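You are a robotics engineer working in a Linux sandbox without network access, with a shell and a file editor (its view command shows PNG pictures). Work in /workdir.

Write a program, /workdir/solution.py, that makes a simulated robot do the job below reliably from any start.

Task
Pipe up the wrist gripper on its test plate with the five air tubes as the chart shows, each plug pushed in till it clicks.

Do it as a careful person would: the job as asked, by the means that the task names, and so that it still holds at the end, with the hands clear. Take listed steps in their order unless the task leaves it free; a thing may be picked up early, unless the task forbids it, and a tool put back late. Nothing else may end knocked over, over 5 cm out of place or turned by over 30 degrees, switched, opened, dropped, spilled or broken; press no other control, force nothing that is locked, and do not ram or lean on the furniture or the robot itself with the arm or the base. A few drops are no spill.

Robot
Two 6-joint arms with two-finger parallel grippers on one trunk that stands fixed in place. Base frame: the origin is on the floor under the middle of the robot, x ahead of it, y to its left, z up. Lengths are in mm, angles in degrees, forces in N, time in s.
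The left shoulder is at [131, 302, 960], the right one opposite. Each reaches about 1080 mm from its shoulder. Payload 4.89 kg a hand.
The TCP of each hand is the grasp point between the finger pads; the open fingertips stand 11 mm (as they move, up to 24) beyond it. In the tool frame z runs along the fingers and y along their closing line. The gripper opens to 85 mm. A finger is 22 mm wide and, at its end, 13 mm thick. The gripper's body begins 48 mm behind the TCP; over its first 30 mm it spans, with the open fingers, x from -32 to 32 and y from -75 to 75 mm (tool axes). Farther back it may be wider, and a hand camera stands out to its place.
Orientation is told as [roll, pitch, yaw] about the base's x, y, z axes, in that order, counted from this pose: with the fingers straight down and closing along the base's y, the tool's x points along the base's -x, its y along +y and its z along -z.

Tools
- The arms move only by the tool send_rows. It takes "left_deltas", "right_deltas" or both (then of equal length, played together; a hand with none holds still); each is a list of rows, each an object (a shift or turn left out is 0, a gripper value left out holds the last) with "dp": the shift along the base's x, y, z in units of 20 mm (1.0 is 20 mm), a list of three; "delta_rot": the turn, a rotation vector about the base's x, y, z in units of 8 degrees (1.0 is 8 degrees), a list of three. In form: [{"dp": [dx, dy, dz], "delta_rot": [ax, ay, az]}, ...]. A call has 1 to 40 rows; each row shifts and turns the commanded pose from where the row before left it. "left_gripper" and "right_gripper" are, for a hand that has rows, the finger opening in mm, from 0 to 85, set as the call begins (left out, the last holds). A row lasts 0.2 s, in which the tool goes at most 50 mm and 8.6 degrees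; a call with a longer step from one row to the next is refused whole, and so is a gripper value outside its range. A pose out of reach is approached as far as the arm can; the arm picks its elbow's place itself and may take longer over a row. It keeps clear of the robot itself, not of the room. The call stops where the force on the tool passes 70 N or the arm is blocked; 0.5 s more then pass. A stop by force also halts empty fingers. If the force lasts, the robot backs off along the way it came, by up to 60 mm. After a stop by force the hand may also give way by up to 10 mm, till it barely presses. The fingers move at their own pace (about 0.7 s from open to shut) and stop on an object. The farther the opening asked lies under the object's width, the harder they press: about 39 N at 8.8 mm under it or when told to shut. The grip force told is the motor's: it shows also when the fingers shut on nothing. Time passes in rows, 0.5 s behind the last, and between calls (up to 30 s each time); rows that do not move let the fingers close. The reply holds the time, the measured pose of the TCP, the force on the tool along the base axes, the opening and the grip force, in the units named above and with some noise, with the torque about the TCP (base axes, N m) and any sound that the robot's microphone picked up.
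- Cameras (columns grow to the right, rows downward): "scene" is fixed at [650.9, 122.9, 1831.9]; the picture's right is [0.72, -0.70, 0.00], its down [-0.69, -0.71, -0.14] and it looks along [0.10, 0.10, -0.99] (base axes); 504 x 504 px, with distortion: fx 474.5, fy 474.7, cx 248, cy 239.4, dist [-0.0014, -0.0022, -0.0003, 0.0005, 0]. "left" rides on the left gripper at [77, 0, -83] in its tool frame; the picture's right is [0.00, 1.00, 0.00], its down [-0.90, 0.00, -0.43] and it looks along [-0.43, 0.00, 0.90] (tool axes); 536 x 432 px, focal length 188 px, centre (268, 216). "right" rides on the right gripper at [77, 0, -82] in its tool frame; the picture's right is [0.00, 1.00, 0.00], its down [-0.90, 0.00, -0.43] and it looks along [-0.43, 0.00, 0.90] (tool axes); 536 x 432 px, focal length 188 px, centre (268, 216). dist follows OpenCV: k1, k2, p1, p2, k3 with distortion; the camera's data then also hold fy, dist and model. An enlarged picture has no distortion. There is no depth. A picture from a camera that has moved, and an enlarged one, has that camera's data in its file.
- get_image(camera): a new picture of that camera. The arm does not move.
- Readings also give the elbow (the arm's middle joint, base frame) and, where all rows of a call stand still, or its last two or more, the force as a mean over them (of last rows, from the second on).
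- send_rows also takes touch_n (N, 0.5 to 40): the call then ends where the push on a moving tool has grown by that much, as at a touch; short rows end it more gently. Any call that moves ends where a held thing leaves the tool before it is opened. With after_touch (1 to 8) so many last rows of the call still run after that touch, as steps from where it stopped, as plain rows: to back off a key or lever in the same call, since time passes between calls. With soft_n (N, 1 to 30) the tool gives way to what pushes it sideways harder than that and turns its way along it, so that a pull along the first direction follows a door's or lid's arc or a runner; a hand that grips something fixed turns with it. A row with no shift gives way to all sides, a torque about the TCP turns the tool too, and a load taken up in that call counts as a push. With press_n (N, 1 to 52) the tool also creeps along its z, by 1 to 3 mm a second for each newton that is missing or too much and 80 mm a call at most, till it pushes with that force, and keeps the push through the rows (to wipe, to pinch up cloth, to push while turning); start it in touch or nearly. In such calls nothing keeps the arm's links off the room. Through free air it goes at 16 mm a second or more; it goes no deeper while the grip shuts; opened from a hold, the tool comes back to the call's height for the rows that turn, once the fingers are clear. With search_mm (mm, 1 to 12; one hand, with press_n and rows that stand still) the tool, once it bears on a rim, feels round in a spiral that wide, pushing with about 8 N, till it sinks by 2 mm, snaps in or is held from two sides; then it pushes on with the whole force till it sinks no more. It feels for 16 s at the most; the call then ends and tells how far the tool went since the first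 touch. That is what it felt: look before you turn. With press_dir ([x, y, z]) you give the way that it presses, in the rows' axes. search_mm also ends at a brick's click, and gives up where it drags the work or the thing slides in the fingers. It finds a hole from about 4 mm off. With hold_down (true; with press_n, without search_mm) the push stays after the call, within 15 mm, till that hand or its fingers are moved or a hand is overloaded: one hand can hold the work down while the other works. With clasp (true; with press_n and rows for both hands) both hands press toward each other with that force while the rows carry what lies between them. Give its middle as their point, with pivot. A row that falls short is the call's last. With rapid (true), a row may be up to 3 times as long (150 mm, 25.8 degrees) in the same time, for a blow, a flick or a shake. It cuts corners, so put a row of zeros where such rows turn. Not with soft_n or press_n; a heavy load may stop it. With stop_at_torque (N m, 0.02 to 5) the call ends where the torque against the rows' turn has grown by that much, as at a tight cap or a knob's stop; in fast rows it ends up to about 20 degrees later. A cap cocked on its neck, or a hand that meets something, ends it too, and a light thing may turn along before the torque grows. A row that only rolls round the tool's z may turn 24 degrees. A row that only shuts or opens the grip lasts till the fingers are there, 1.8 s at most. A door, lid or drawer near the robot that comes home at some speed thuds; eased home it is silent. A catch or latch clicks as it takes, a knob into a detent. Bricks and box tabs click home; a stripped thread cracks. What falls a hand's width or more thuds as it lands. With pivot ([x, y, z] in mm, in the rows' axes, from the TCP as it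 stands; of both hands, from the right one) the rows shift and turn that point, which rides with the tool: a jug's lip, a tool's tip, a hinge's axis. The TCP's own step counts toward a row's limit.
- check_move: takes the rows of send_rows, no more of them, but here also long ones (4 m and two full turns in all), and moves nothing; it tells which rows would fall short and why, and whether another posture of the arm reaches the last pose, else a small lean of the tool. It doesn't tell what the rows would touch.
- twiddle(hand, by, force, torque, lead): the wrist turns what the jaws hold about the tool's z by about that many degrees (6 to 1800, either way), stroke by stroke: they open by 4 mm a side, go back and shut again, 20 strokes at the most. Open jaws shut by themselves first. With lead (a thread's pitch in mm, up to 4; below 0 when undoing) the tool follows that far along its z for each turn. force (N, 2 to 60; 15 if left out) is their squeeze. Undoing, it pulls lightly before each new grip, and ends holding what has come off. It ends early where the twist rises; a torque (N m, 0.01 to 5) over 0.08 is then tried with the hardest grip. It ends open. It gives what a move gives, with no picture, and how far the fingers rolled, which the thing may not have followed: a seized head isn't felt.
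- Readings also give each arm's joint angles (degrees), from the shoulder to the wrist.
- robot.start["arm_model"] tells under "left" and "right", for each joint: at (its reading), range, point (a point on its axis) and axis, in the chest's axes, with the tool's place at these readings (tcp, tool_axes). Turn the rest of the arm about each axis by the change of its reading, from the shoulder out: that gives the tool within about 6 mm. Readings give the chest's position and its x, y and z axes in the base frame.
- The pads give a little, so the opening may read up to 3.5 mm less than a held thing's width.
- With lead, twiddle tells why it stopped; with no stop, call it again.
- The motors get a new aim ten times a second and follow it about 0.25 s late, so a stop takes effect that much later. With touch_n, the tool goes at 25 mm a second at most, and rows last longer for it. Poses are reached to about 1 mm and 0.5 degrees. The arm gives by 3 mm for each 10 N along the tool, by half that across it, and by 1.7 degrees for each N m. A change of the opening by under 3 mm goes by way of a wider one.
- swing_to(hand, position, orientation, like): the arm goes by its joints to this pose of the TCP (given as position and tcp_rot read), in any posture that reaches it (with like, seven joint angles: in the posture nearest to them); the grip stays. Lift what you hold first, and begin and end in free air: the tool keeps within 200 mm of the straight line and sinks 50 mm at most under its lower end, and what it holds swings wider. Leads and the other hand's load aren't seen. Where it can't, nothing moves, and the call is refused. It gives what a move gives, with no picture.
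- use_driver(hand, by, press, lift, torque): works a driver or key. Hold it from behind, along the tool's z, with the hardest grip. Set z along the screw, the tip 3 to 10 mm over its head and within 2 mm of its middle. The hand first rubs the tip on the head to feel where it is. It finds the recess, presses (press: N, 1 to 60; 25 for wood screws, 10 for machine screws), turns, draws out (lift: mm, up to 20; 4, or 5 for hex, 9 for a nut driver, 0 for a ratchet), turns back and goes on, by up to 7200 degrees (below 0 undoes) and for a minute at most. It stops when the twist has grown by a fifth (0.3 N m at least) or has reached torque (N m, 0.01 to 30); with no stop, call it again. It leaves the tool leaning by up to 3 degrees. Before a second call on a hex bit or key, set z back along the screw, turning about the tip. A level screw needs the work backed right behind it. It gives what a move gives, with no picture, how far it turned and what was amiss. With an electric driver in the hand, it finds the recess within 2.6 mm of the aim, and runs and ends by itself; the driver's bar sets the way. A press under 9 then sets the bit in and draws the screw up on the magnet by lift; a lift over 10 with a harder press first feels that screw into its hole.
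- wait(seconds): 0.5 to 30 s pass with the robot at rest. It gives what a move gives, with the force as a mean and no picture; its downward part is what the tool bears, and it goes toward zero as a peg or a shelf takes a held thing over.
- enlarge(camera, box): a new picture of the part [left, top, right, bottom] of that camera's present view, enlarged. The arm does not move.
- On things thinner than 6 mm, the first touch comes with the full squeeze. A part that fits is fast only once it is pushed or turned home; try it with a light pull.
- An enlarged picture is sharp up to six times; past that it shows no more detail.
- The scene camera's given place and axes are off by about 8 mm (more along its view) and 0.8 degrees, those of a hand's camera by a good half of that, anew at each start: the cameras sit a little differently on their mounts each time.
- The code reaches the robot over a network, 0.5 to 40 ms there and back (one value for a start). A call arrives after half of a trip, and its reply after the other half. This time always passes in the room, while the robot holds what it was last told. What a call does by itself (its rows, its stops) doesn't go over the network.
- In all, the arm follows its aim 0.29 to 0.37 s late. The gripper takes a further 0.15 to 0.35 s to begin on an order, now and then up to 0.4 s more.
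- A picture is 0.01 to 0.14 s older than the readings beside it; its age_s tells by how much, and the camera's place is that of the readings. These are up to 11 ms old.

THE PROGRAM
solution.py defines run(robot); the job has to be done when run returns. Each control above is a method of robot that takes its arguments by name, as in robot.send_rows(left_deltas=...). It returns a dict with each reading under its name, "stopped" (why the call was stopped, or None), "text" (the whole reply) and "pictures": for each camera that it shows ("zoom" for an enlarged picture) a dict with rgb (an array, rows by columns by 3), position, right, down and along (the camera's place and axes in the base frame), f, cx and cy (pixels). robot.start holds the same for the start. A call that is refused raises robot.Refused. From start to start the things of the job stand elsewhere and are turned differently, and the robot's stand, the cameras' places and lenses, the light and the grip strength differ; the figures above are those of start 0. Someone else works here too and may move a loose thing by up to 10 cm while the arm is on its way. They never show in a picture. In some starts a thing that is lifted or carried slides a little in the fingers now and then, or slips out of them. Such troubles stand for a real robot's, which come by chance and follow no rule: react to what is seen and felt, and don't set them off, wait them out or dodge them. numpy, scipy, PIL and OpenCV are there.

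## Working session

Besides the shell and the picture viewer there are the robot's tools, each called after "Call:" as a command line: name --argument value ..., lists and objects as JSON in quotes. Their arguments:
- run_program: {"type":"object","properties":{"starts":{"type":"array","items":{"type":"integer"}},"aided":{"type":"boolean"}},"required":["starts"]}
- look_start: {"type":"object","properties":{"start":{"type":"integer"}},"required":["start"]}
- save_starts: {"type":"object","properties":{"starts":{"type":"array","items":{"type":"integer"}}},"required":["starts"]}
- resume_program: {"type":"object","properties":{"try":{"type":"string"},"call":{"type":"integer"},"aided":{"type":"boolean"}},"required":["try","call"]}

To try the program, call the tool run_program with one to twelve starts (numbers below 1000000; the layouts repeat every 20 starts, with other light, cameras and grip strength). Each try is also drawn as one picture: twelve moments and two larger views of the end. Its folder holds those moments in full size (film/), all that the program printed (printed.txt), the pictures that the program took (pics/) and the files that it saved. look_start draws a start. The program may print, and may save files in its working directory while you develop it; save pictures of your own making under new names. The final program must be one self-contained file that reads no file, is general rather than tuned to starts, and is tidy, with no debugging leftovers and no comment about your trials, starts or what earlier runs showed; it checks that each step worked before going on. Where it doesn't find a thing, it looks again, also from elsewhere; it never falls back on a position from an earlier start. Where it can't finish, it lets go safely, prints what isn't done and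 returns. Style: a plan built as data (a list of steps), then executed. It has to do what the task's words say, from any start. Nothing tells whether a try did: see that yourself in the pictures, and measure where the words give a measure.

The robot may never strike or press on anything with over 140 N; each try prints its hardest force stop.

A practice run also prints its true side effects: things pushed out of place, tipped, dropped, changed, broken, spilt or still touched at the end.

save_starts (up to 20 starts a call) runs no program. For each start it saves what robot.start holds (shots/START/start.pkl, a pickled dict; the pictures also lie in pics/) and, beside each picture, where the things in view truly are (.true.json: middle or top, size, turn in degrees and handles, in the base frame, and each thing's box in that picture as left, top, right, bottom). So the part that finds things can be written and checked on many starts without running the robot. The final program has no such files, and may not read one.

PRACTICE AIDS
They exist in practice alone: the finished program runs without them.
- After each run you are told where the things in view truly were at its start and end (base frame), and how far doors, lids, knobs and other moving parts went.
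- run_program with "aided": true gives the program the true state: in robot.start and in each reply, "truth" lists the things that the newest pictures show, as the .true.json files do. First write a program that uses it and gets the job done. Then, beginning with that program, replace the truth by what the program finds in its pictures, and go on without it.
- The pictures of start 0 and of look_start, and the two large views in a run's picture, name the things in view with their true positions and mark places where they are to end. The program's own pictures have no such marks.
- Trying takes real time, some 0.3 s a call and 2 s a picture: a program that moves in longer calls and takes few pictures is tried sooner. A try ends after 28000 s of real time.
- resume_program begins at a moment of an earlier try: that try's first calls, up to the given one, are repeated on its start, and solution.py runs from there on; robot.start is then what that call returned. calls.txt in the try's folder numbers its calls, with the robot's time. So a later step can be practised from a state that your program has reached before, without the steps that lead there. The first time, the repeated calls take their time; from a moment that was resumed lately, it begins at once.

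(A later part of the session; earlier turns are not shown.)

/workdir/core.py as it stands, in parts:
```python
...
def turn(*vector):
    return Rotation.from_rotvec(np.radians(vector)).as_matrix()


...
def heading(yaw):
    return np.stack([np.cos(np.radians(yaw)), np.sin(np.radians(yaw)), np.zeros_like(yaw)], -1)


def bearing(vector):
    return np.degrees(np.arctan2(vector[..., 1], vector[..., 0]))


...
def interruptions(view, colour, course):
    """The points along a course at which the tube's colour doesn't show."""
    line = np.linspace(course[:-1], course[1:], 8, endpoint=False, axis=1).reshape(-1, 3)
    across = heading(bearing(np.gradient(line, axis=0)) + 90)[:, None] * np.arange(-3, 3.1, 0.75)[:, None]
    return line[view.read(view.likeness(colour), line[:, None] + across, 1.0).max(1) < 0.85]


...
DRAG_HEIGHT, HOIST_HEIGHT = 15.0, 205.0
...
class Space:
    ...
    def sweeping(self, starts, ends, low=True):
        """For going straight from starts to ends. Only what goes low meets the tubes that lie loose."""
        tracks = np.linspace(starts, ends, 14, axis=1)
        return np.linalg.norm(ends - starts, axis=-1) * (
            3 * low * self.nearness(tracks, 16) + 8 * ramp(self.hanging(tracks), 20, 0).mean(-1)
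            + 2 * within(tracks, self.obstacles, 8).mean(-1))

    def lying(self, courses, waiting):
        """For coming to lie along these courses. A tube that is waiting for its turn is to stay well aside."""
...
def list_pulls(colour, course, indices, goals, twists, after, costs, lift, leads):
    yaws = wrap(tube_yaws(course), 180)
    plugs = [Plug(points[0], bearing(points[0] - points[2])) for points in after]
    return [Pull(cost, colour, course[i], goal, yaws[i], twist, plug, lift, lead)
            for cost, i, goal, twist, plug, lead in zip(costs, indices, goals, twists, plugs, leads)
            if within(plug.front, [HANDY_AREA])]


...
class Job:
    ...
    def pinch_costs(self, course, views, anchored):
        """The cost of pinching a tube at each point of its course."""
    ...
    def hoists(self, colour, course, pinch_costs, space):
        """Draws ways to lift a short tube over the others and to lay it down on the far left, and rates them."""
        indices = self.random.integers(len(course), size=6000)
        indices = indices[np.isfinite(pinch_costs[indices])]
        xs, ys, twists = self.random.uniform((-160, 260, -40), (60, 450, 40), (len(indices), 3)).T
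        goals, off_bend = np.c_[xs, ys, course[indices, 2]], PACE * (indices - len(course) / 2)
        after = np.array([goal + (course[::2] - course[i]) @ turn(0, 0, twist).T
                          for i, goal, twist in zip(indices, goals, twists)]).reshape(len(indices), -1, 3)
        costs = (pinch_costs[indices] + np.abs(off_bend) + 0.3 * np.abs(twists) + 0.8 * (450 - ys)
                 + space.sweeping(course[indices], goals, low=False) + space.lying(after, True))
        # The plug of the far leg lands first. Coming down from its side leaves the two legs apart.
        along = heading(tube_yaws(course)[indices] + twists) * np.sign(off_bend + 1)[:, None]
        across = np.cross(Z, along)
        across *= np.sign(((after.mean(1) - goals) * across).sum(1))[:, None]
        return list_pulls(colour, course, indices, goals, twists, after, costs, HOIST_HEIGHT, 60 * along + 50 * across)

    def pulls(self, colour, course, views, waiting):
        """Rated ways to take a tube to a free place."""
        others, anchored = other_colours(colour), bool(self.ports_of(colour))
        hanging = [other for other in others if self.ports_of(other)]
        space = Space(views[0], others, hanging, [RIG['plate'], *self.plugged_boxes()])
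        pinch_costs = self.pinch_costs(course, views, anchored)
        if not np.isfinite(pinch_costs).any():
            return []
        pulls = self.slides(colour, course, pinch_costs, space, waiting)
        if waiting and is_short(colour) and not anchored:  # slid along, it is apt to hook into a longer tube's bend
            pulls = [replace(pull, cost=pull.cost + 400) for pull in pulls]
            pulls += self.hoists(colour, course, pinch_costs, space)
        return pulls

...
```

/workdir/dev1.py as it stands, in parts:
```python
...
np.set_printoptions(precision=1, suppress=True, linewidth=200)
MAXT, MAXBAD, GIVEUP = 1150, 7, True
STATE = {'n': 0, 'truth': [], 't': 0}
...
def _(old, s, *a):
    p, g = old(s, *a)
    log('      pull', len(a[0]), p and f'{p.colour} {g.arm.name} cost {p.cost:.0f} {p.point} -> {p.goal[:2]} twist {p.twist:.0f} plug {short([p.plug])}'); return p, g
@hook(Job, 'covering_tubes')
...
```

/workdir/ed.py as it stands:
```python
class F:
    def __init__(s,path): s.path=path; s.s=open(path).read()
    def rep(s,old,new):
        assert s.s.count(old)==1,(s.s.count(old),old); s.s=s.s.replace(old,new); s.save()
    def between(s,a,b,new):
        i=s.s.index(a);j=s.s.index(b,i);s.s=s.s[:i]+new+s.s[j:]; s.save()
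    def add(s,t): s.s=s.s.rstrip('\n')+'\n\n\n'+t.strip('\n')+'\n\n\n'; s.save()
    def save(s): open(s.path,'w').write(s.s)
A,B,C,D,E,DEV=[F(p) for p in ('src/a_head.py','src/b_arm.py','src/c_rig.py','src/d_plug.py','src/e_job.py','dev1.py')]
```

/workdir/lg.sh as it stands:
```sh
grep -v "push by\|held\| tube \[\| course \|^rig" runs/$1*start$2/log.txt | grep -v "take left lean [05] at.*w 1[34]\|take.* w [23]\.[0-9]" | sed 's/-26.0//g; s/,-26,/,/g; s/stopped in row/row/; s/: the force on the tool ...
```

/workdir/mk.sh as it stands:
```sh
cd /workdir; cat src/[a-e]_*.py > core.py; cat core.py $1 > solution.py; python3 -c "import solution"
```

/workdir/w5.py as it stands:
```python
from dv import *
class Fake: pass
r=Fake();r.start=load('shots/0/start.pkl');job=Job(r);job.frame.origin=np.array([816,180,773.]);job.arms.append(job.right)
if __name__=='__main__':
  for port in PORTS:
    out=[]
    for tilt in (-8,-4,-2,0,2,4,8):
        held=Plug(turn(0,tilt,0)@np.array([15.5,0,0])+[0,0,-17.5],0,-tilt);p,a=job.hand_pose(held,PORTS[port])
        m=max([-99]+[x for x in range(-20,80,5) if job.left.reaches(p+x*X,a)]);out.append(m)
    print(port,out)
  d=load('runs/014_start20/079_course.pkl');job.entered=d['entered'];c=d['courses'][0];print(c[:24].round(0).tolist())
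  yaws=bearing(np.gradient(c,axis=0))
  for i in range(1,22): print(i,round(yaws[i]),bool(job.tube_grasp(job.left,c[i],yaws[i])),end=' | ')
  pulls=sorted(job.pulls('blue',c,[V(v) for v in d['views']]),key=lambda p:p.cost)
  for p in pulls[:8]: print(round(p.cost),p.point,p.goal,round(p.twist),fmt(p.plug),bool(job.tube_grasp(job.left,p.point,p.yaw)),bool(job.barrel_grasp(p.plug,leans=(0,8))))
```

View /workdir/v/a.png

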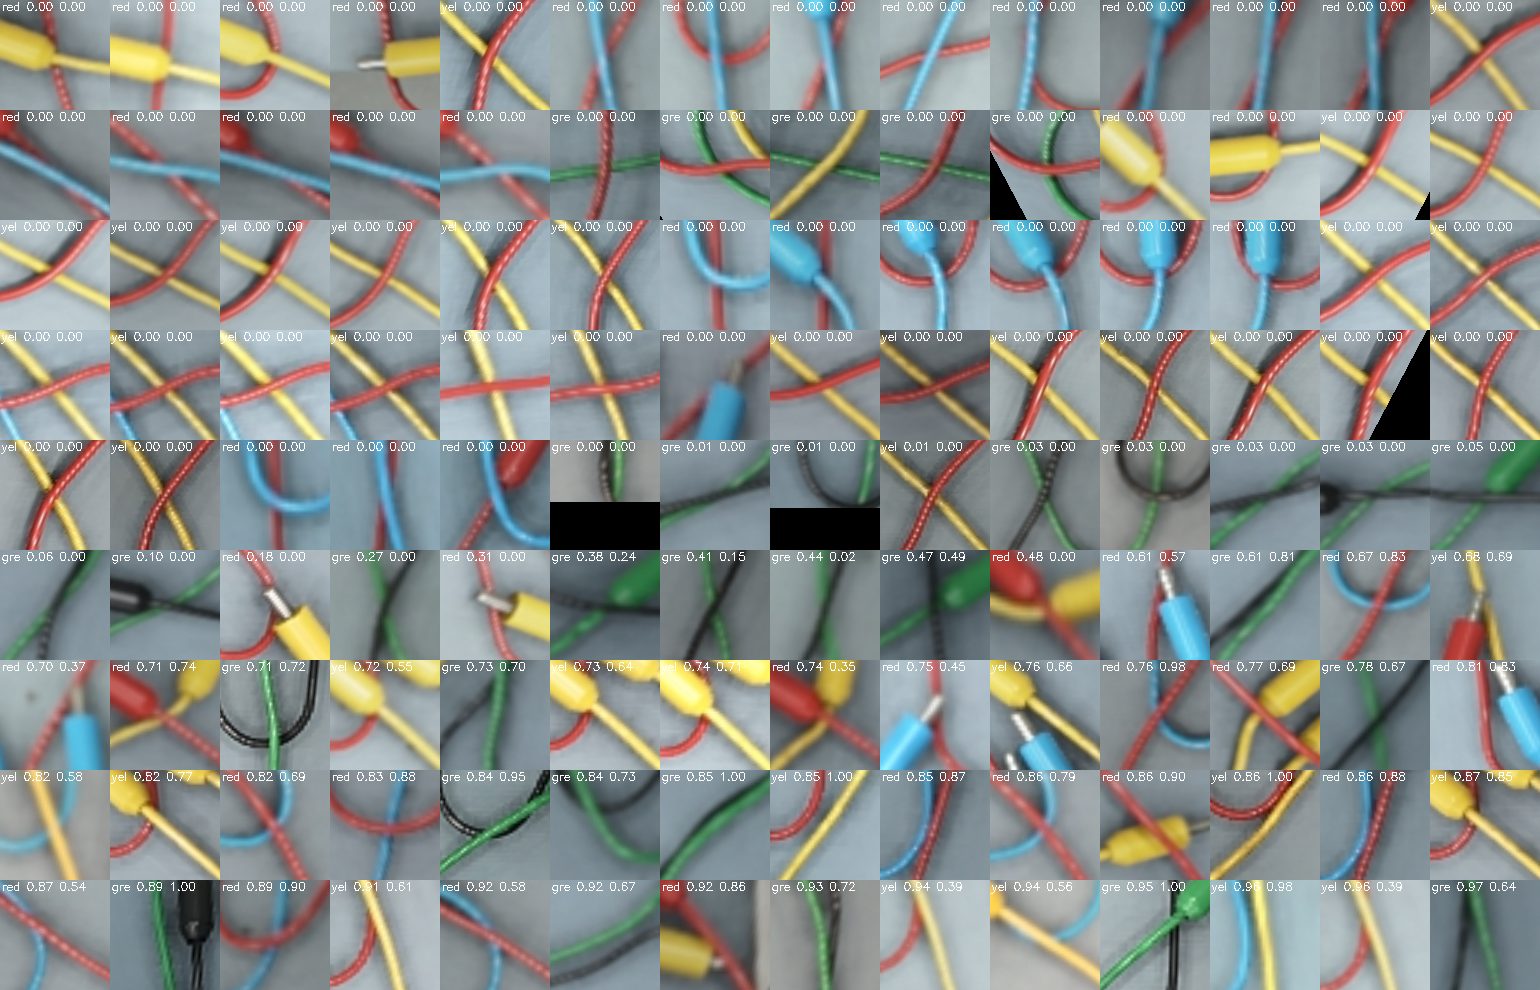

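```bash
cd /workdir; python3 - <<'E'
from ed import *
D.rep("across, 1.0).max(1) < 0.85]","across, 1.0).max(1) < 0.52]")
E.between("        goals, off_bend = np.c_[xs","    def pulls(self",'''        goals, bend = np.c_[xs, ys, course[indices, 2]], course[cdist(course, course[[0, -1]]).min(1).argmax()]
        after = np.array([goal + (course[::2] - course[i]) @ turn(0, 0, twist).T
                          for i, goal, twist in zip(indices, goals, twists)])
        off_bend = np.linalg.norm(course[indices] - bend, axis=1)
        costs = (pinch_costs[indices] + 2 * np.abs(off_bend - 45) + 0.3 * np.abs(twists) + 0.8 * (450 - ys)
                 + space.sweeping(course[indices], goals, low=False) + space.lying(after, True))
        # The plug of the far leg lands first. Coming down from its side leaves the two legs apart.
        along = heading(bearing(course[[0, -1]].mean(0) - bend) + twists)
        across = np.cross(Z, along)
        across *= np.sign(((after.mean(1) - goals) * across).sum(1))[:, None]
        return list_pulls(colour, course, indices, goals, twists, after, costs, HOIST_HEIGHT, 60 * along + 50 * across)

''')
DEV.rep("twist {p.twist:.0f} plug","twist {p.twist:.0f} {\"HOIST\" if p.lift > 50 else \"\"} plug")
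DEV.rep("MAXT, MAXBAD, GIVEUP = 1150, 7, True","MAXT, MAXBAD, GIVEUP = 1400, 9, True")
E
sh mk.sh; python3 w6.py 025/28:17 025/28:21 025/28:29 025/28:40 020/33:4 020/35:4 020/36:1 020/36:23 025/38:4 025/39:4 025/48:7 025/48:15 | cut -c1-200; sh mk.sh dev1.py; rm -f log.txt
```

```text
025/28:17 ['red', 'blue'] ('blue', 'left', 56, array([ 83.6, 246.6, -31. ]), array([-118.2,  410.2]), -6, 205.0, array([64.4, 44.2,  0. ]), '(22.8,403.4,-29.0) y4 p0.0') 10.4
025/28:21 ['red', 'blue'] ('blue', 'left', 62, array([-18.6, 232.9, -29. ]), array([-150.9,  406.1]), 13, 205.0, array([ 74.4, -23.9,   0. ]), '(-4.6,380.2,-25.0) y20 p0.0') 7.5
025/28:29 ['red', 'blue'] ('blue', 'left', 167, array([-133. ,  360.5,  -29. ]), array([-143.8,  359.7]), -37, 205.0, array([  7.3, -77.8,   0. ]), '(-41.0,323.0,-31.0) y-7 p0.0') 7.5
025/28:40 [] None 0.8
020/33:4 ['red', 'blue'] ('blue', 'left', 87, array([-116.5,  321.9,  -31. ]), array([-74.4, 408.3]), -29, 205.0, array([75.8, 18.8,  0. ]), '(43.4,407.0,-25.0) y-21 p0.0') 8.5
020/35:4 ['red', 'blue'] ('blue', 'left', 104, array([-10. , 397.2, -31. ]), array([-150.7,  401.1]), -17, 205.0, array([ 30.2, -72. ,   0. ]), '(-40.2,292.7,-23.0) y-31 p0.0') 5.7
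020/36:1 ['yellow'] ('yellow', 'left', 309, array([-40.7, 198.6, -31. ]), array([-171.7,  210.4]), -15, 15.0, array([-0.,  0., -0.]), '(2.4,187.4,-26.0) y13 p0.0') 6.2
020/36:23 [] None 0.7
025/38:4 ['red', 'blue'] ('blue', 'left', 93, array([-22.2, 414.9, -31. ]), array([-119.6,  375.9]), -20, 205.0, array([ 16.9, -76.3,   0. ]), '(-42.2,263.9,-15.0) y-40 p0.0') 6.2
025/39:4 ['red', 'blue'] ('blue', 'left', 74, array([-96.6, 370.3, -31. ]), array([-110.4,  410.9]), 11, 205.0, array([76.1, 17.4,  0. ]), '(0.6,400.7,-27.0) y-27 p0.0') 8.7
025/48:7 ['red', 'blue'] ('blue', 'left', 56, array([ 96.4, 244.9, -31. ]), array([-112.1,  415.7]), -27, 205.0, array([76.4, 16.3,  0. ]), '(1.4,367.4,-27.0) y-17 p0.0') 7.4
025/48:15 ['red', 'blue'] ('blue', 'left', 119, array([ -9.3, 229.2, -31. ]), array([  1.3, 409.9]), -11, 205.0, array([66.1, 41.5,  0. ]), '(106.6,377.1,-29.0) y-14 p0.0') 5.3
```

Call:
run_program --starts '[68,88,53,55,56,58,59,41,60,51,64,52]' --aided true

```text
start 68: the program ran to its end; ended at 796 s after 507 calls; force stops 0; side effects: none; picture: runs/027_start68/film.png
truly, at the start (base frame, mm): blue air tube middle [924.0, 448.0, 744.0]; blue tube plug middle [1007.0, 469.0, 747.0], turned -78.0 degrees; blue tube plug middle [1015.0, 431.0, 747.0], turned -78.0 degrees; red air tube middle [803.0, 480.0, 743.0]; red tube plug middle [927.0, 504.0, 747.0], turned -88.0 degrees; red tube plug middle [928.0, 466.0, 747.0], turned -88.0 degrees; yellow air tube middle [783.0, 354.0, 743.0]; yellow tube plug middle [899.0, 401.0, 747.0], turned -76.0 degrees; yellow tube plug middle [908.0, 365.0, 747.0], turned -76.0 degrees; green air tube middle [864.0, 11.0, 743.0]; green tube plug middle [996.0, 17.0, 747.0], turned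 -104.0 degrees; green tube plug middle [987.0, -19.0, 747.0], turned -104.0 degrees; black air tube middle [805.0, -163.0, 743.0]; black tube plug middle [922.0, -95.0, 747.0], turned -68.0 degrees; black tube plug middle [937.0, -130.0, 747.0], turned -68.0 degrees; white element middle [725.0, -265.0, 776.0], turned -90.0 degrees
truly, at the end (base frame, mm): blue air tube middle [810.0, 303.0, 803.0]; blue tube plug middle [892.0, 286.0, 840.0], turned -90.0 degrees; blue tube plug middle [812.0, 386.0, 753.0], turned 26.0 degrees; red air tube middle [770.0, 204.0, 778.0]; red tube plug middle [892.0, 190.0, 840.0], turned -90.0 degrees; red tube plug middle [808.0, 134.0, 773.0], turned -90.0 degrees; yellow air tube middle [755.0, 168.0, 776.0]; yellow tube plug middle [892.0, 152.0, 840.0], turned -90.0 degrees; yellow tube plug middle [808.0, 92.0, 773.0], turned -90.0 degrees; green air tube middle [747.0, 125.0, 776.0]; green tube plug middle [808.0, 226.0, 773.0], turned -90.0 degrees; green tube plug middle [892.0, 114.0, 840.0], turned -90.0 degrees; black air tube middle [739.0, 143.0, 776.0]; black tube plug middle [808.0, 268.0, 773.0], turned -90.0 degrees; black tube plug middle [892.0, 76.0, 840.0], turned -90.0 degrees; star knob middle [745.0, -380.0, 887.0], turned -90.0 degrees
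[701s n54] REACH left [ 11.5 222.9  44.7] [ 12.4 221.5  60. ]
[706s n54] Taking the blue tube: the fingers met something on the way down.
[710s n54] REACH left [-47.3 260.  249. ] [ 12.  223.9 136. ]
[711s n55] REACH left [np.float64(191.5114828525691), np.float64(127.13501057377613), 135.0] [ 12.  223.9 136.1]
[712s n55] REACH left [191.5 127.1 116.8] [ 12.5 225.  136. ]
[720s n57] Taking the blue tube: the tube is no longer there.
[761s n62] REACH left [-22.1 210.   44. ] [-16.8 202.2  62.8]
[766s n62] Taking the blue tube: the fingers met something on the way down.
[770s n62] REACH left [-47.3 260.  249. ] [-21.9 211.8 135.4]
[772s n63] REACH left [np.float64(151.3609607035437), np.float64(115.33457573734873), 135.0] [-21.9 211.8 135.4]
[772s n63] REACH left [151.4 115.3 125.7] [-21.4 212.3 135.3]
[774s n64] REACH left [np.float64(-20.958564538020823), np.float64(159.23822225210924), 135.0] [-21.4 212.3 135.3]
[776s n64] REACH left [-21.  159.2  76.1] [-21.8 213.5 135. ]
[777s n65] REACH left [-21.5 159.2  39.1] [-21.8 213.7 134.2]
[778s n65] REACH left [-21.5 159.2   9.1] [-22.6 197.   90.4]
[779s n65] REACH left [-21.5 159.2   9.1] [-23.6 179.2  48.9]
[781s n65] REACH left [-20.4 157.9   8.6] [-22.6 160.6   9.7]
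[788s n65] Taking the blue tube: the fingers met something on the way down.
[792s n65] REACH left [-47.3 260.  249. ] [-22.  160.9 230.2]
[796s n65] REACH left [-336.8  259.5  287. ] [-22.2 161.6 229.7]
ABORT
clicked 9 heard 9 real 1313 cpu 58

start 88: the program ran to its end; ended at 738 s after 460 calls; force stops 0; side effects: none; picture: runs/027_start88/film.png
truly, at the start (base frame, mm): blue air tube middle [924.0, 448.0, 744.0]; blue tube plug middle [1007.0, 469.0, 747.0], turned -78.0 degrees; blue tube plug middle [1015.0, 431.0, 747.0], turned -78.0 degrees; red air tube middle [803.0, 480.0, 743.0]; red tube plug middle [927.0, 504.0, 747.0], turned -88.0 degrees; red tube plug middle [928.0, 466.0, 747.0], turned -88.0 degrees; yellow air tube middle [783.0, 354.0, 743.0]; yellow tube plug middle [899.0, 401.0, 747.0], turned -76.0 degrees; yellow tube plug middle [908.0, 365.0, 747.0], turned -76.0 degrees; green air tube middle [864.0, 11.0, 743.0]; green tube plug middle [996.0, 17.0, 747.0], turned -104.0 degrees; green tube plug middle [987.0, -19.0, 747.0], turned -104.0 degrees; black air tube middle [805.0, -163.0, 743.0]; black tube plug middle [922.0, -95.0, 747.0], turned -68.0 degrees; black tube plug middle [937.0, -130.0, 747.0], turned -68.0 degrees; knurled collet nut middle [680.0, 704.0, 753.0], turned 180.0 degrees
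truly, at the end (base frame, mm): blue air tube middle [809.0, 265.0, 820.0]; blue tube plug middle [892.0, 286.0, 840.0], turned -90.0 degrees; blue tube plug middle [892.0, 228.0, 840.0], turned -90.0 degrees; red air tube middle [761.0, 207.0, 771.0]; red tube plug middle [892.0, 190.0, 840.0], turned -90.0 degrees; red tube plug middle [808.0, 134.0, 773.0], turned -90.0 degrees; yellow air tube middle [756.0, 168.0, 775.0]; yellow tube plug middle [892.0, 152.0, 840.0], turned -90.0 degrees; yellow tube plug middle [808.0, 92.0, 773.0], turned -90.0 degrees; green air tube middle [748.0, 125.0, 776.0]; green tube plug middle [808.0, 226.0, 773.0], turned -90.0 degrees; green tube plug middle [892.0, 114.0, 840.0], turned -90.0 degrees; black air tube middle [739.0, 142.0, 776.0]; black tube plug middle [808.0, 268.0, 773.0], turned -90.0 degrees; black tube plug middle [892.0, 76.0, 840.0], turned -90.0 degrees; star knob middle [745.0, -380.0, 887.0], turned -90.0 degrees
[653s n49] Taking the blue tube: the fingers shut to 0.1 mm.
[668s n51] REACH left [-74.2 181.1  44.1] [-67.  183.6  71.7]
[676s n51] Taking the blue tube: the fingers shut to 0.2 mm.
[681s n51] REACH left [-47.3 260.  249. ] [-73.5 183.1 136.4]
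clicked 10 heard 10 real 1217 cpu 63

start 53: the program ran to its end; ended at 822 s after 521 calls; force stops 0; side effects: none; picture: runs/027_start53/film.png
truly, at the start (base frame, mm): blue air tube middle [705.0, 525.0, 745.0]; blue tube plug middle [788.0, 558.0, 747.0], turned -80.0 degrees; blue tube plug middle [798.0, 519.0, 747.0], turned -83.0 degrees; red air tube middle [796.0, 512.0, 743.0]; red tube plug middle [916.0, 476.0, 747.0], turned -116.0 degrees; red tube plug middle [900.0, 441.0, 747.0], turned -116.0 degrees; yellow air tube middle [635.0, 281.0, 742.0]; yellow tube plug middle [757.0, 313.0, 747.0], turned -84.0 degrees; yellow tube plug middle [761.0, 275.0, 747.0], turned -84.0 degrees; green air tube middle [872.0, -36.0, 743.0]; green tube plug middle [999.0, -9.0, 747.0], turned -90.0 degrees; green tube plug middle [1002.0, -47.0, 747.0], turned -86.0 degrees; black air tube middle [803.0, -46.0, 744.0]; black tube plug middle [936.0, -73.0, 747.0], turned -109.0 degrees; black tube plug middle [923.0, -108.0, 747.0], turned -104.0 degrees; white element middle [725.0, -265.0, 776.0], turned -90.0 degrees
truly, at the end (base frame, mm): blue air tube middle [811.0, 258.0, 825.0]; blue tube plug middle [892.0, 228.0, 840.0], turned -90.0 degrees; blue tube plug middle [892.0, 286.0, 840.0], turned -90.0 degrees; red air tube middle [776.0, 203.0, 779.0]; red tube plug middle [892.0, 190.0, 840.0], turned -90.0 degrees; red tube plug middle [808.0, 134.0, 773.0], turned -90.0 degrees; yellow air tube middle [756.0, 168.0, 775.0]; yellow tube plug middle [892.0, 152.0, 840.0], turned -90.0 degrees; yellow tube plug middle [808.0, 92.0, 773.0], turned -90.0 degrees; green air tube middle [744.0, 131.0, 776.0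]; green tube plug middle [808.0, 226.0, 773.0], turned -90.0 degrees; green tube plug middle [892.0, 114.0, 840.0], turned -90.0 degrees; black air tube middle [739.0, 143.0, 775.0]; black tube plug middle [808.0, 268.0, 773.0], turned -90.0 degrees; black tube plug middle [892.0, 76.0, 840.0], turned -90.0 degrees; star knob middle [745.0, -380.0, 887.0], turned -90.0 degrees
[648s n49] Taking the blue tube: the hand does not get at the plug.
[668s n54] Taking the blue tube: the hand does not get at the plug.
clicked 10 heard 10 real 1357 cpu 80

start 55: the program ran to its end; ended at 643 s after 403 calls; force stops 0; side effects: none; picture: runs/027_start55/film.png
truly, at the start (base frame, mm): blue air tube middle [844.0, 547.0, 743.0]; blue tube plug middle [935.0, 545.0, 747.0], turned -103.0 degrees; blue tube plug middle [926.0, 508.0, 747.0], turned -103.0 degrees; red air tube middle [891.0, 489.0, 743.0]; red tube plug middle [999.0, 426.0, 747.0], turned -129.0 degrees; red tube plug middle [976.0, 396.0, 747.0], turned -130.0 degrees; yellow air tube middle [690.0, 425.0, 743.0]; yellow tube plug middle [808.0, 382.0, 747.0], turned -118.0 degrees; yellow tube plug middle [790.0, 349.0, 747.0], turned -118.0 degrees; green air tube middle [740.0, -31.0, 743.0]; green tube plug middle [864.0, -1.0, 747.0], turned -94.0 degrees; green tube plug middle [873.0, -39.0, 747.0], turned -83.0 degrees; black air tube middle [682.0, -49.0, 744.0]; black tube plug middle [820.0, -88.0, 747.0], turned -114.0 degrees; black tube plug middle [784.0, -129.0, 747.0], turned -110.0 degrees; knurled collet nut middle [680.0, 704.0, 753.0], turned 180.0 degrees
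truly, at the end (base frame, mm): blue air tube middle [825.0, 228.0, 835.0]; blue tube plug middle [892.0, 228.0, 840.0], turned -90.0 degrees; blue tube plug middle [892.0, 286.0, 840.0], turned -90.0 degrees; red air tube middle [782.0, 213.0, 779.0]; red tube plug middle [892.0, 190.0, 840.0], turned 90.0 degrees; red tube plug middle [808.0, 134.0, 773.0], turned 90.0 degrees; yellow air tube middle [756.0, 168.0, 774.0]; yellow tube plug middle [892.0, 152.0, 840.0], turned -90.0 degrees; yellow tube plug middle [808.0, 92.0, 773.0], turned -90.0 degrees; green air tube middle [744.0, 131.0, 776.0]; green tube plug middle [808.0, 226.0, 773.0], turned -90.0 degrees; green tube plug middle [892.0, 114.0, 840.0], turned -90.0 degrees; black air tube middle [739.0, 143.0, 776.0]; black tube plug middle [808.0, 268.0, 773.0], turned -90.0 degrees; black tube plug middle [892.0, 76.0, 840.0], turned -90.0 degrees; star knob middle [745.0, -380.0, 887.0], turned -90.0 degrees
clicked 10 heard 10 real 1136 cpu 64

start 56: the program ran to its end; ended at 644 s after 392 calls; force stops 0; side effects: none; picture: runs/027_start56/film.png
truly, at the start (base frame, mm): blue air tube middle [894.0, 384.0, 743.0]; blue tube plug middle [963.0, 446.0, 747.0], turned -59.0 degrees; blue tube plug middle [979.0, 411.0, 747.0], turned -59.0 degrees; red air tube middle [707.0, 497.0, 743.0]; red tube plug middle [829.0, 468.0, 747.0], turned -112.0 degrees; red tube plug middle [815.0, 433.0, 747.0], turned -112.0 degrees; yellow air tube middle [786.0, 358.0, 743.0]; yellow tube plug middle [898.0, 421.0, 747.0], turned -70.0 degrees; yellow tube plug middle [908.0, 378.0, 747.0], turned -69.0 degrees; green air tube middle [793.0, 4.0, 744.0]; green tube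 plug middle [924.0, 8.0, 747.0], turned -94.0 degrees; green tube plug middle [920.0, -17.0, 747.0], turned -91.0 degrees; black air tube middle [819.0, -59.0, 744.0]; black tube plug middle [949.0, -100.0, 747.0], turned -112.0 degrees; black tube plug middle [930.0, -134.0, 747.0], turned -119.0 degrees; white element middle [725.0, -265.0, 776.0], turned -90.0 degrees
truly, at the end (base frame, mm): blue air tube middle [811.0, 253.0, 825.0]; blue tube plug middle [892.0, 228.0, 840.0], turned -90.0 degrees; blue tube plug middle [892.0, 286.0, 840.0], turned -90.0 degrees; red air tube middle [776.0, 203.0, 779.0]; red tube plug middle [892.0, 190.0, 840.0], turned -90.0 degrees; red tube plug middle [808.0, 134.0, 773.0], turned -90.0 degrees; yellow air tube middle [756.0, 169.0, 775.0]; yellow tube plug middle [892.0, 152.0, 840.0], turned -90.0 degrees; yellow tube plug middle [808.0, 92.0, 773.0], turned -90.0 degrees; green air tube middle [741.0, 155.0, 774.0]; green tube plug middle [808.0, 226.0, 773.0], turned -90.0 degrees; green tube plug middle [892.0, 114.0, 840.0], turned -90.0 degrees; black air tube middle [751.0, 131.0, 788.0]; black tube plug middle [808.0, 268.0, 773.0], turned -90.0 degrees; black tube plug middle [892.0, 76.0, 840.0], turned -90.0 degrees; star knob middle [745.0, -380.0, 887.0], turned -90.0 degrees
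[169s n9] Taking the red tube: the fingers met something on the way down.
clicked 10 heard 10 real 1192 cpu 61

start 58: the program ran to its end; ended at 692 s after 426 calls; force stops 0; side effects: none; picture: runs/027_start58/film.png
truly, at the start (base frame, mm): blue air tube middle [814.0, 567.0, 743.0]; blue tube plug middle [905.0, 560.0, 747.0], turned -106.0 degrees; blue tube plug middle [894.0, 524.0, 747.0], turned -106.0 degrees; red air tube middle [879.0, 511.0, 743.0]; red tube plug middle [989.0, 454.0, 747.0], turned -123.0 degrees; red tube plug middle [968.0, 422.0, 747.0], turned -123.0 degrees; yellow air tube middle [773.0, 414.0, 743.0]; yellow tube plug middle [895.0, 445.0, 747.0], turned -84.0 degrees; yellow tube plug middle [898.0, 407.0, 747.0], turned -84.0 degrees; green air tube middle [860.0, -7.0, 743.0]; green tube plug middle [989.0, 12.0, 747.0], turned -90.0 degrees; green tube plug middle [989.0, -26.0, 747.0], turned -90.0 degrees; black air tube middle [836.0, -109.0, 743.0]; black tube plug middle [971.0, -96.0, 747.0], turned -93.0 degrees; black tube plug middle [970.0, -134.0, 747.0], turned -93.0 degrees; knurled collet nut middle [680.0, 704.0, 753.0], turned 180.0 degrees
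truly, at the end (base frame, mm): blue air tube middle [811.0, 253.0, 823.0]; blue tube plug middle [892.0, 228.0, 839.0], turned -92.0 degrees; blue tube plug middle [892.0, 286.0, 840.0], turned -90.0 degrees; red air tube middle [779.0, 205.0, 778.0]; red tube plug middle [892.0, 190.0, 840.0], turned -90.0 degrees; red tube plug middle [808.0, 134.0, 773.0], turned -90.0 degrees; yellow air tube middle [755.0, 168.0, 775.0]; yellow tube plug middle [892.0, 152.0, 840.0], turned -90.0 degrees; yellow tube plug middle [808.0, 92.0, 773.0], turned -90.0 degrees; green air tube middle [745.0, 130.0, 776.0]; green tube plug middle [808.0, 226.0, 773.0], turned -90.0 degrees; green tube plug middle [892.0, 114.0, 840.0], turned -90.0 degrees; black air tube middle [738.0, 143.0, 776.0]; black tube plug middle [808.0, 268.0, 773.0], turned -90.0 degrees; black tube plug middle [892.0, 76.0, 840.0], turned -90.0 degrees; star knob middle [745.0, -380.0, 887.0], turned -90.0 degrees
[181s n9] Taking the red tube: the fingers met something on the way down.
clicked 10 heard 10 real 1240 cpu 73

start 59: the program ran to its end; ended at 570 s after 376 calls; force stops 0; side effects: none; picture: runs/027_start59/film.png
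truly, at the start (base frame, mm): blue air tube middle [731.0, 569.0, 743.0]; blue tube plug middle [813.0, 531.0, 747.0], turned -127.0 degrees; blue tube plug middle [790.0, 500.0, 747.0], turned -127.0 degrees; red air tube middle [871.0, 476.0, 743.0]; red tube plug middle [998.0, 494.0, 747.0], turned -100.0 degrees; red tube plug middle [992.0, 456.0, 747.0], turned -100.0 degrees; yellow air tube middle [817.0, 346.0, 743.0]; yellow tube plug middle [917.0, 416.0, 747.0], turned -54.0 degrees; yellow tube plug middle [939.0, 385.0, 747.0], turned -54.0 degrees; green air tube middle [680.0, 57.0, 743.0]; green tube plug middle [797.0, -2.0, 747.0], turned -125.0 degrees; green tube plug middle [775.0, -33.0, 747.0], turned -125.0 degrees; black air tube middle [723.0, -57.0, 743.0]; black tube plug middle [846.0, -114.0, 747.0], turned -123.0 degrees; black tube plug middle [826.0, -146.0, 747.0], turned -123.0 degrees
truly, at the end (base frame, mm): blue air tube middle [811.0, 253.0, 824.0]; blue tube plug middle [892.0, 228.0, 840.0], turned -91.0 degrees; blue tube plug middle [892.0, 286.0, 840.0], turned -90.0 degrees; red air tube middle [752.0, 197.0, 773.0]; red tube plug middle [892.0, 190.0, 840.0], turned -90.0 degrees; red tube plug middle [808.0, 134.0, 773.0], turned -90.0 degrees; yellow air tube middle [764.0, 178.0, 775.0]; yellow tube plug middle [892.0, 152.0, 840.0], turned -90.0 degrees; yellow tube plug middle [808.0, 92.0, 773.0], turned -90.0 degrees; green air tube middle [745.0, 129.0, 777.0]; green tube plug middle [808.0, 226.0, 773.0], turned -90.0 degrees; green tube plug middle [892.0, 114.0, 840.0], turned -90.0 degrees; black air tube middle [738.0, 144.0, 776.0]; black tube plug middle [808.0, 268.0, 773.0], turned -90.0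 degrees; black tube plug middle [892.0, 76.0, 840.0], turned -90.0 degrees; star knob middle [745.0, -380.0, 887.0], turned -90.0 degrees
[167s n9] Taking the yellow tube: the fingers met something on the way down.
clicked 10 heard 10 real 975 cpu 44

start 41: the program ran to its end; ended at 724 s after 459 calls; force stops 0; side effects: none; picture: runs/027_start41/film.png
truly, at the start (base frame, mm): blue air tube middle [913.0, 427.0, 743.0]; blue tube plug middle [1004.0, 435.0, 747.0], turned -97.0 degrees; blue tube plug middle [999.0, 397.0, 747.0], turned -97.0 degrees; red air tube middle [773.0, 419.0, 743.0]; red tube plug middle [888.0, 472.0, 747.0], turned -73.0 degrees; red tube plug middle [897.0, 435.0, 747.0], turned -82.0 degrees; yellow air tube middle [763.0, 366.0, 744.0]; yellow tube plug middle [887.0, 379.0, 747.0], turned -88.0 degrees; yellow tube plug middle [888.0, 352.0, 747.0], turned -90.0 degrees; green air tube middle [658.0, 48.0, 744.0]; green tube plug middle [777.0, -8.0, 747.0], turned -124.0 degrees; green tube plug middle [755.0, -37.0, 747.0], turned -122.0 degrees; black air tube middle [714.0, -4.0, 743.0]; black tube plug middle [835.0, -68.0, 747.0], turned -128.0 degrees; black tube plug middle [810.0, -97.0, 747.0], turned -120.0 degrees
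truly, at the end (base frame, mm): blue air tube middle [811.0, 253.0, 825.0]; blue tube plug middle [892.0, 228.0, 840.0], turned -90.0 degrees; blue tube plug middle [892.0, 286.0, 840.0], turned -90.0 degrees; red air tube middle [774.0, 213.0, 770.0]; red tube plug middle [892.0, 190.0, 840.0], turned -90.0 degrees; red tube plug middle [808.0, 134.0, 773.0], turned -90.0 degrees; yellow air tube middle [756.0, 169.0, 776.0]; yellow tube plug middle [892.0, 152.0, 840.0], turned -90.0 degrees; yellow tube plug middle [808.0, 92.0, 773.0], turned -90.0 degrees; green air tube middle [744.0, 130.0, 776.0]; green tube plug middle [805.0, 226.0, 773.0], turned -92.0 degrees; green tube plug middle [892.0, 114.0, 840.0], turned -90.0 degrees; black air tube middle [739.0, 143.0, 776.0]; black tube plug middle [808.0, 268.0, 773.0], turned -90.0 degrees; black tube plug middle [892.0, 76.0, 840.0], turned -90.0 degrees; star knob middle [745.0, -380.0, 887.0], turned -90.0 degrees
[244s n17] Taking the yellow tube: the hand does not get at the plug.
clicked 10 heard 10 real 1230 cpu 69

start 60: the program ran to its end; ended at 748 s after 475 calls; force stops 0; side effects: none; picture: runs/027_start60/film.png
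truly, at the start (base frame, mm): blue air tube middle [732.0, 520.0, 743.0]; blue tube plug middle [818.0, 548.0, 747.0], turned -84.0 degrees; blue tube plug middle [822.0, 510.0, 747.0], turned -84.0 degrees; red air tube middle [864.0, 475.0, 743.0]; red tube plug middle [988.0, 495.0, 747.0], turned -90.0 degrees; red tube plug middle [988.0, 457.0, 747.0], turned -90.0 degrees; yellow air tube middle [725.0, 432.0, 743.0]; yellow tube plug middle [847.0, 403.0, 747.0], turned -112.0 degrees; yellow tube plug middle [833.0, 367.0, 747.0], turned -112.0 degrees; green air tube middle [860.0, -14.0, 745.0]; green tube plug middle [981.0, 19.0, 747.0], turned -87.0 degrees; green tube plug middle [995.0, -24.0, 747.0], turned -87.0 degrees; black air tube middle [878.0, -56.0, 744.0]; black tube plug middle [1011.0, -96.0, 747.0], turned -114.0 degrees; black tube plug middle [986.0, -130.0, 747.0], turned -109.0 degrees; star knob middle [745.0, -380.0, 887.0], turned -90.0 degrees
truly, at the end (base frame, mm): blue air tube middle [811.0, 253.0, 825.0]; blue tube plug middle [892.0, 228.0, 840.0], turned -90.0 degrees; blue tube plug middle [892.0, 286.0, 840.0], turned -90.0 degrees; red air tube middle [776.0, 202.0, 779.0]; red tube plug middle [892.0, 190.0, 840.0], turned -90.0 degrees; red tube plug middle [808.0, 134.0, 773.0], turned -90.0 degrees; yellow air tube middle [756.0, 168.0, 775.0]; yellow tube plug middle [892.0, 152.0, 840.0], turned -90.0 degrees; yellow tube plug middle [808.0, 92.0, 773.0], turned -90.0 degrees; green air tube middle [740.0, 161.0, 780.0]; green tube plug middle [808.0, 226.0, 773.0], turned -90.0 degrees; green tube plug middle [892.0, 114.0, 840.0], turned -90.0 degrees; black air tube middle [748.0, 146.0, 786.0];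 black tube plug middle [808.0, 268.0, 773.0], turned 90.0 degrees; black tube plug middle [892.0, 76.0, 840.0], turned 90.0 degrees; star knob middle [745.0, -380.0, 887.0], turned -90.0 degrees
[467s n37] Taking the green tube: the hand does not get at the plug.
clicked 10 heard 10 real 1330 cpu 70

start 51: the program ran to its end; ended at 925 s after 606 calls; force stops 0; side effects: none; picture: runs/027_start51/film.png
truly, at the start (base frame, mm): blue air tube middle [881.0, 504.0, 743.0]; blue tube plug middle [965.0, 532.0, 747.0], turned -76.0 degrees; blue tube plug middle [974.0, 495.0, 747.0], turned -76.0 degrees; red air tube middle [776.0, 456.0, 743.0]; red tube plug middle [901.0, 479.0, 747.0], turned -89.0 degrees; red tube plug middle [900.0, 441.0, 747.0], turned -92.0 degrees; yellow air tube middle [832.0, 429.0, 744.0]; yellow tube plug middle [954.0, 401.0, 747.0], turned -111.0 degrees; yellow tube plug middle [939.0, 361.0, 747.0], turned -116.0 degrees; green air tube middle [668.0, -57.0, 743.0]; green tube plug middle [774.0, 18.0, 747.0], turned -63.0 degrees; green tube plug middle [791.0, -16.0, 747.0], turned -63.0 degrees; black air tube middle [796.0, -44.0, 743.0]; black tube plug middle [928.0, -23.0, 747.0], turned -88.0 degrees; black tube plug middle [929.0, -61.0, 747.0], turned -88.0 degrees; knurled collet nut middle [680.0, 704.0, 753.0], turned 180.0 degrees
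truly, at the end (base frame, mm): blue air tube middle [810.0, 253.0, 826.0]; blue tube plug middle [892.0, 228.0, 840.0], turned -90.0 degrees; blue tube plug middle [892.0, 286.0, 840.0], turned -90.0 degrees; red air tube middle [752.0, 168.0, 777.0]; red tube plug middle [808.0, 134.0, 773.0], turned -90.0 degrees; red tube plug middle [892.0, 190.0, 840.0], turned -90.0 degrees; yellow air tube middle [749.0, 156.0, 774.0]; yellow tube plug middle [892.0, 152.0, 840.0], turned -90.0 degrees; yellow tube plug middle [808.0, 92.0, 773.0], turned -90.0 degrees; green air tube middle [741.0, 133.0, 780.0]; green tube plug middle [808.0, 226.0, 773.0], turned -90.0 degrees; green tube plug middle [892.0, 114.0, 840.0], turned -90.0 degrees; black air tube middle [736.0, 149.0, 774.0]; black tube plug middle [808.0, 268.0, 773.0], turned -90.0 degrees; black tube plug middle [892.0, 76.0, 840.0], turned -90.0 degrees; star knob middle [745.0, -380.0, 887.0], turned -90.0 degrees
clicked 10 heard 10 real 1617 cpu 96

start 64: the program ran to its end; ended at 670 s after 427 calls; force stops 0; side effects: none; picture: runs/027_start64/film.png
truly, at the start (base frame, mm): blue air tube middle [913.0, 458.0, 743.0]; blue tube plug middle [999.0, 488.0, 747.0], turned -83.0 degrees; blue tube plug middle [1004.0, 451.0, 747.0], turned -83.0 degrees; red air tube middle [639.0, 481.0, 742.0]; red tube plug middle [763.0, 463.0, 747.0], turned -107.0 degrees; red tube plug middle [752.0, 427.0, 747.0], turned -107.0 degrees; yellow air tube middle [822.0, 394.0, 743.0]; yellow tube plug middle [941.0, 433.0, 747.0], turned -80.0 degrees; yellow tube plug middle [948.0, 396.0, 747.0], turned -80.0 degrees; green air tube middle [858.0, -48.0, 743.0]; green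 tube plug middle [981.0, -5.0, 747.0], turned -79.0 degrees; green tube plug middle [988.0, -42.0, 747.0], turned -79.0 degrees; black air tube middle [749.0, -108.0, 743.0]; black tube plug middle [884.0, -104.0, 747.0], turned -97.0 degrees; black tube plug middle [880.0, -142.0, 747.0], turned -97.0 degrees; knurled collet nut middle [680.0, 704.0, 753.0], turned 180.0 degrees
truly, at the end (base frame, mm): blue air tube middle [811.0, 253.0, 824.0]; blue tube plug middle [892.0, 228.0, 840.0], turned -90.0 degrees; blue tube plug middle [892.0, 286.0, 840.0], turned -90.0 degrees; red air tube middle [768.0, 204.0, 777.0]; red tube plug middle [892.0, 190.0, 840.0], turned -90.0 degrees; red tube plug middle [808.0, 134.0, 773.0], turned -90.0 degrees; yellow air tube middle [749.0, 157.0, 774.0]; yellow tube plug middle [892.0, 152.0, 840.0], turned -90.0 degrees; yellow tube plug middle [808.0, 92.0, 773.0], turned -90.0 degrees; green air tube middle [744.0, 131.0, 776.0]; green tube plug middle [808.0, 226.0, 773.0], turned -90.0 degrees; green tube plug middle [892.0, 114.0, 840.0], turned -90.0 degrees; black air tube middle [739.0, 143.0, 776.0]; black tube plug middle [808.0, 268.0, 773.0], turned -90.0 degrees; black tube plug middle [892.0, 76.0, 840.0], turned -90.0 degrees; star knob middle [745.0, -380.0, 887.0], turned -90.0 degrees
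clicked 10 heard 10 real 1173 cpu 56

start 52: the program ran to its end; ended at 618 s after 408 calls; force stops 0; side effects: none; picture: runs/027_start52/film.png
truly, at the start (base frame, mm): blue air tube middle [929.0, 464.0, 743.0]; blue tube plug middle [1019.0, 467.0, 747.0], turned -100.0 degrees; blue tube plug middle [1013.0, 430.0, 747.0], turned -100.0 degrees; red air tube middle [675.0, 527.0, 743.0]; red tube plug middle [787.0, 470.0, 747.0], turned -126.0 degrees; red tube plug middle [765.0, 439.0, 747.0], turned -126.0 degrees; yellow air tube middle [778.0, 408.0, 743.0]; yellow tube plug middle [904.0, 425.0, 747.0], turned -96.0 degrees; yellow tube plug middle [900.0, 387.0, 747.0], turned -96.0 degrees; green air tube middle [649.0, -15.0, 743.0]; green tube plug middle [754.0, 62.0, 747.0], turned -62.0 degrees; green tube plug middle [772.0, 29.0, 747.0], turned -62.0 degrees; black air tube middle [831.0, -23.0, 743.0]; black tube plug middle [967.0, -44.0, 747.0], turned -121.0 degrees; black tube plug middle [947.0, -76.0, 747.0], turned -121.0 degrees; knurled collet nut middle [680.0, 704.0, 753.0], turned 180.0 degrees
truly, at the end (base frame, mm): blue air tube middle [811.0, 253.0, 825.0]; blue tube plug middle [892.0, 228.0, 840.0], turned -90.0 degrees; blue tube plug middle [892.0, 286.0, 840.0], turned -90.0 degrees; red air tube middle [761.0, 208.0, 772.0]; red tube plug middle [892.0, 190.0, 840.0], turned -90.0 degrees; red tube plug middle [808.0, 134.0, 773.0], turned -90.0 degrees; yellow air tube middle [753.0, 163.0, 775.0]; yellow tube plug middle [892.0, 152.0, 840.0], turned -90.0 degrees; yellow tube plug middle [808.0, 92.0, 773.0], turned -90.0 degrees; green air tube middle [745.0, 130.0, 776.0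]; green tube plug middle [808.0, 226.0, 773.0], turned -90.0 degrees; green tube plug middle [892.0, 114.0, 840.0], turned -90.0 degrees; black air tube middle [742.0, 132.0, 776.0]; black tube plug middle [808.0, 268.0, 773.0], turned -90.0 degrees; black tube plug middle [892.0, 76.0, 840.0], turned -90.0 degrees; star knob middle [745.0, -380.0, 887.0], turned -90.0 degrees
[439s n29] The black tube to D: the plug slipped out of the fingers.
clicked 10 heard 10 real 1113 cpu 63
```

```bash
cd /workdir; sh lg.sh 027 68 150 | grep -v "^!! REACH" | sed -n '8,20p;40,100p'; echo; sh lg.sh 027 88 150 | tail -28; grep gaps runs/027_start41/log.txt; grep -A8 "green LEFT GRIP" runs/027_start41/log.txt | cut -c1-150 | tail -3; grep -B3 "green C" runs/027_start41/log.txt | cut -c1-150
```

```text
 7 over (120,286,y0,s1.14) (120,323,y0,s1.11) | true (118,325,y2) (119,287,y2)
 covering ['blue']
 pull 2134 blue left cost 59 [ 96.5 245.4 -31. ] -> [-147.5 406.5] twist -11 HOIST plug (-28,389,-25,y-3)
 11 over (120,324,y0,s1.12) (117,256,y-15,s1.06) | true (118,325,y2) (117,258,y-11)
 12 close (117.1,256.9,) y-11 p0.0 | true (117.1,258.0,-25.9) y-11 p0.0 crowd 0.000
yellow B t 224.8 call 127
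 14 over (-71,177,y60,s1.10) | true (-68,181,y57)
 15 over (-68,182,y60,s1.15) | true (-68,181,y57)
 16 close (-68.3,180.8,) y58 p0.0 | true (-68.2,180.8,-25.9) y57 p0.0 crowd 0.088
red A t 266.6 call 157
 18 over (-47,224,y60,s1.02) | true (-46,223,y54)
 19 close (-45.8,222.8,) y55 p0.0 | true (-46.0,222.6,-25.9) y54 p0.0 crowd 0.000
green LEFT GRIP t 308.6 call 186
 42 over (-8,200,y120,s1.14) | true (-9,200,-22,y117)
 43 over (-5,206,y120,s1.12) | true (-9,200,-22,y117)
 pull 834 blue left cost 295 [ 1.6 153.6 19. ] -> [ 7. 261.1] twist -1 plug (-13,295,y110)
 take left lean 0 at [ 1.1 153.6 16.6] err [ 0.2 -0.2 -0.1] w 1.8 slack 26.0
 46 over (34,219,y90,s1.20) | true (30,218,-24,y99)
 pull 837 blue left cost 22 [ 15.2 175.8 13. ] -> [-22.8 192.9] twist 4 plug (-26,244,y108)
 49 over (4,210,y105,s1.19) | true (2,207,-23,y112)
 50 over (6,213,y105,s1.13) | true (2,207,-23,y112)
 pull 864 blue left cost 198 [ 4.8 155.9 11. ] -> [ 18.1 229.9] twist 0 plug (-5,247,y99)
 53 over (9,224,y105,s1.10) | true (8,223,-24,y108)
 54 close (9.6,200.7,-10.3) y-95 p31.0 | true (12.5,209.6,-23.8) y-72 p-29.0 crowd 0.001
 STOP 704.2 call 440 row 6 (left hand)
 take left lean 0 at [ 11.5 222.9 -3.3] err [0.3 0.4 6.9] w 20.0 slack 4.8
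!! Taking the blue tube: the fingers met something on the way down.
 55 over (8,222,y75,s1.18) (-52,93,y120,s0.76) (-20,41,y-60,s0.65) | true (7,222,-23,y113)
 pull 811 blue left cost 311 [ -4.5 183. -31. ] -> [-77.9 267.8] twist 3 plug (-64,295,y90)
!! Taking the blue tube: the tube is no longer there.
 58 over (10,221,y105,s1.16) | true (7,222,-23,y113)
 pull 853 blue left cost 324 [ 9.9 175.3 1. ] -> [-32.2 171. ] twist -9 plug (-36,235,y114)
 61 over (-22,210,y120,s1.14) | true (-23,209,-24,y123)
 62 close (-13.6,189.2,-10.5) y-68 p32.2 | true (-15.9,197.4,-24.1) y-57 p-31.0 crowd 0.000
 STOP 765.1 call 481 row 6 (left hand)
 take left lean 0 at [-22.1 210. -4. ] err [1.1 0.3 7.2] w 20.3 slack 4.8
!! Taking the blue tube: the fingers met something on the way down.
 63 over (-22,215,y90,s1.07) (-15,68,y-15,s0.68) | true (-25,211,-23,y122)
 pull 812 blue left cost 146 [-21. 159.2 -31. ] -> [-99.1 243.2] twist 30 plug (-113,271,y117)
 take left lean 0 at [-21.5 159.2 -8.9] err [0.5 0.3 4.9] w 12.4 slack 1.5
!! Taking the blue tube: the fingers met something on the way down.

 pull 430 black right cost 22 [ -23.4 -322.9 -31. ] -> [-176.4 -195.1] twist -4 plug (-7,-204,y-5)
 33 over (-14,-307,y-15,s1.12) (-27,-181,y0,s1.02) | true (-30,-179,y1) (-17,-306,y-16)
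 34 close (-30.3,-178.4,) y2 p0.0 | true (-30.5,-178.7,-26.1) y1 p0.0 crowd 0.000
black D t 512.2 call 308
 36 over (-58,-218,y-60,s0.97) | true (-60,-213,y-57)
 37 close (-59.1,-212.5,) y-56 p0.0 | true (-60.1,-212.6,-26.1) y-57 p0.0 crowd 0.000
blue AIR t 550.5 call 335
 39 over (-33,422,y15,s1.14) (-45,379,y-15,s1.12) | true (-48,379,y-19) (-37,420,-25,y13)
 40 close (-48.0,379.0,) y-19 p0.0 | true (-48.0,378.5,-26.1) y-19 p0.0 crowd 0.025
blue P t 589.4 call 361
 42 over (-8,201,y120,s1.17) | true (-9,199,-22,y122)
 pull 885 blue left cost 195 [ 2.3 164. 9. ] -> [-57.2 156.1] twist -6 plug (-79,207,y138)
 45 over (-29,203,y120,s1.15) | true (-34,202,-23,y134)
 46 close None | true (-33.6,201.7,-23.0) y134 p-38.0 
 47 over (-32,206,y120,s1.15) | true (-34,202,-23,y134)
 pull 858 blue left cost 403 [-21.5 180. 1. ] -> [-95.3 149. ] twist 7 plug (-122,171,y166)
 take left lean 0 at [-20.7 180.6 -1.4] err [ 1. -0.4 5.1] w 0.1 slack 26.0
!! Taking the blue tube: the fingers shut to 0.1 mm.
 50 over (-76,180,y150,s1.06) (-10,90,y75,s0.70) | true (-76,181,-24,y158)
 51 close (-55.8,169.0,-11.5) y-33 p29.4 | true (-62.8,175.5,-24.1) y-22 p-30.0 crowd 0.000
!! REACH left [-74.2 181.1 44.1] [-67. 183.6 71.7]
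 take left lean 0 at [-74.2 181.1 -3.9] err [ 0.4 -0. 0.9] w 0.2 slack 4.8
!! Taking the blue tube: the fingers shut to 0.2 mm.
!! REACH left [-47.3 260. 249. ] [-73.5 183.1 136.4]
 52 over (-56,204,y135,s1.05) (-9,73,y-90,s0.74) | true (-53,203,-27,y139)
 53 close (-52.7,203.9,) y131 p-16.6 | true (-53.0,203.1,-26.6) y139 p-18.0 crowd 0.000
 55 gaps {'LEFT OPEN': 1.3, 'LEFT GRIP': -0.4, 'RIGHT GRIP': -0.2, 'RIGHT OPEN': -0.0}
 56 gaps {'AIR': -0.9, 'P': -1.1, 'A': -0.2, 'B': 0.3, 'C': 0.1, 'D': -0.2}
   58 gaps {'LEFT OPEN': -0.2, 'LEFT GRIP': 2.4, 'RIGHT GRIP': 0.0, 'RIGHT OPEN': 0.2}
   59 gaps {'AIR': -0.9, 'P': -0.8, 'A': -0.2, 'B': 0.4, 'C': 0.3, 'D': None}
   38 tube [-108.4 -212.4  -31. ] -35 (array([-108.4, -212.4,  -31. ]), np.float64(-39.00000000000006))
      take left lean 0 at [-108.4 -212.4   -8.9] err [-1.1 -0.4  0.6] w 2.9 slack 1.5
   39 over (-29,-194,-26,y-30,s1.07) (-74,-257,-26,y-30,s1.05) | true (-33,-193,-26,y-34) (-76,-258,-26,y-36)
   42 held (14.2,0.0,-17.5) y0 p0.1 | est (13.9,0.3,-16.7) y-0 p-1.5 0.90 | true (14.9,-0.2,-17.0) y0 p0.1 w 14.0
      push by 7.9 to [-24.9  46.   17.5] F [-3.2 -2.   0.9] clicks 4
      push by 10.9 to [-14.   46.   17.8] F [-30.9   2.2   4.8] clicks 5
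green C t 495.8 call 305
```

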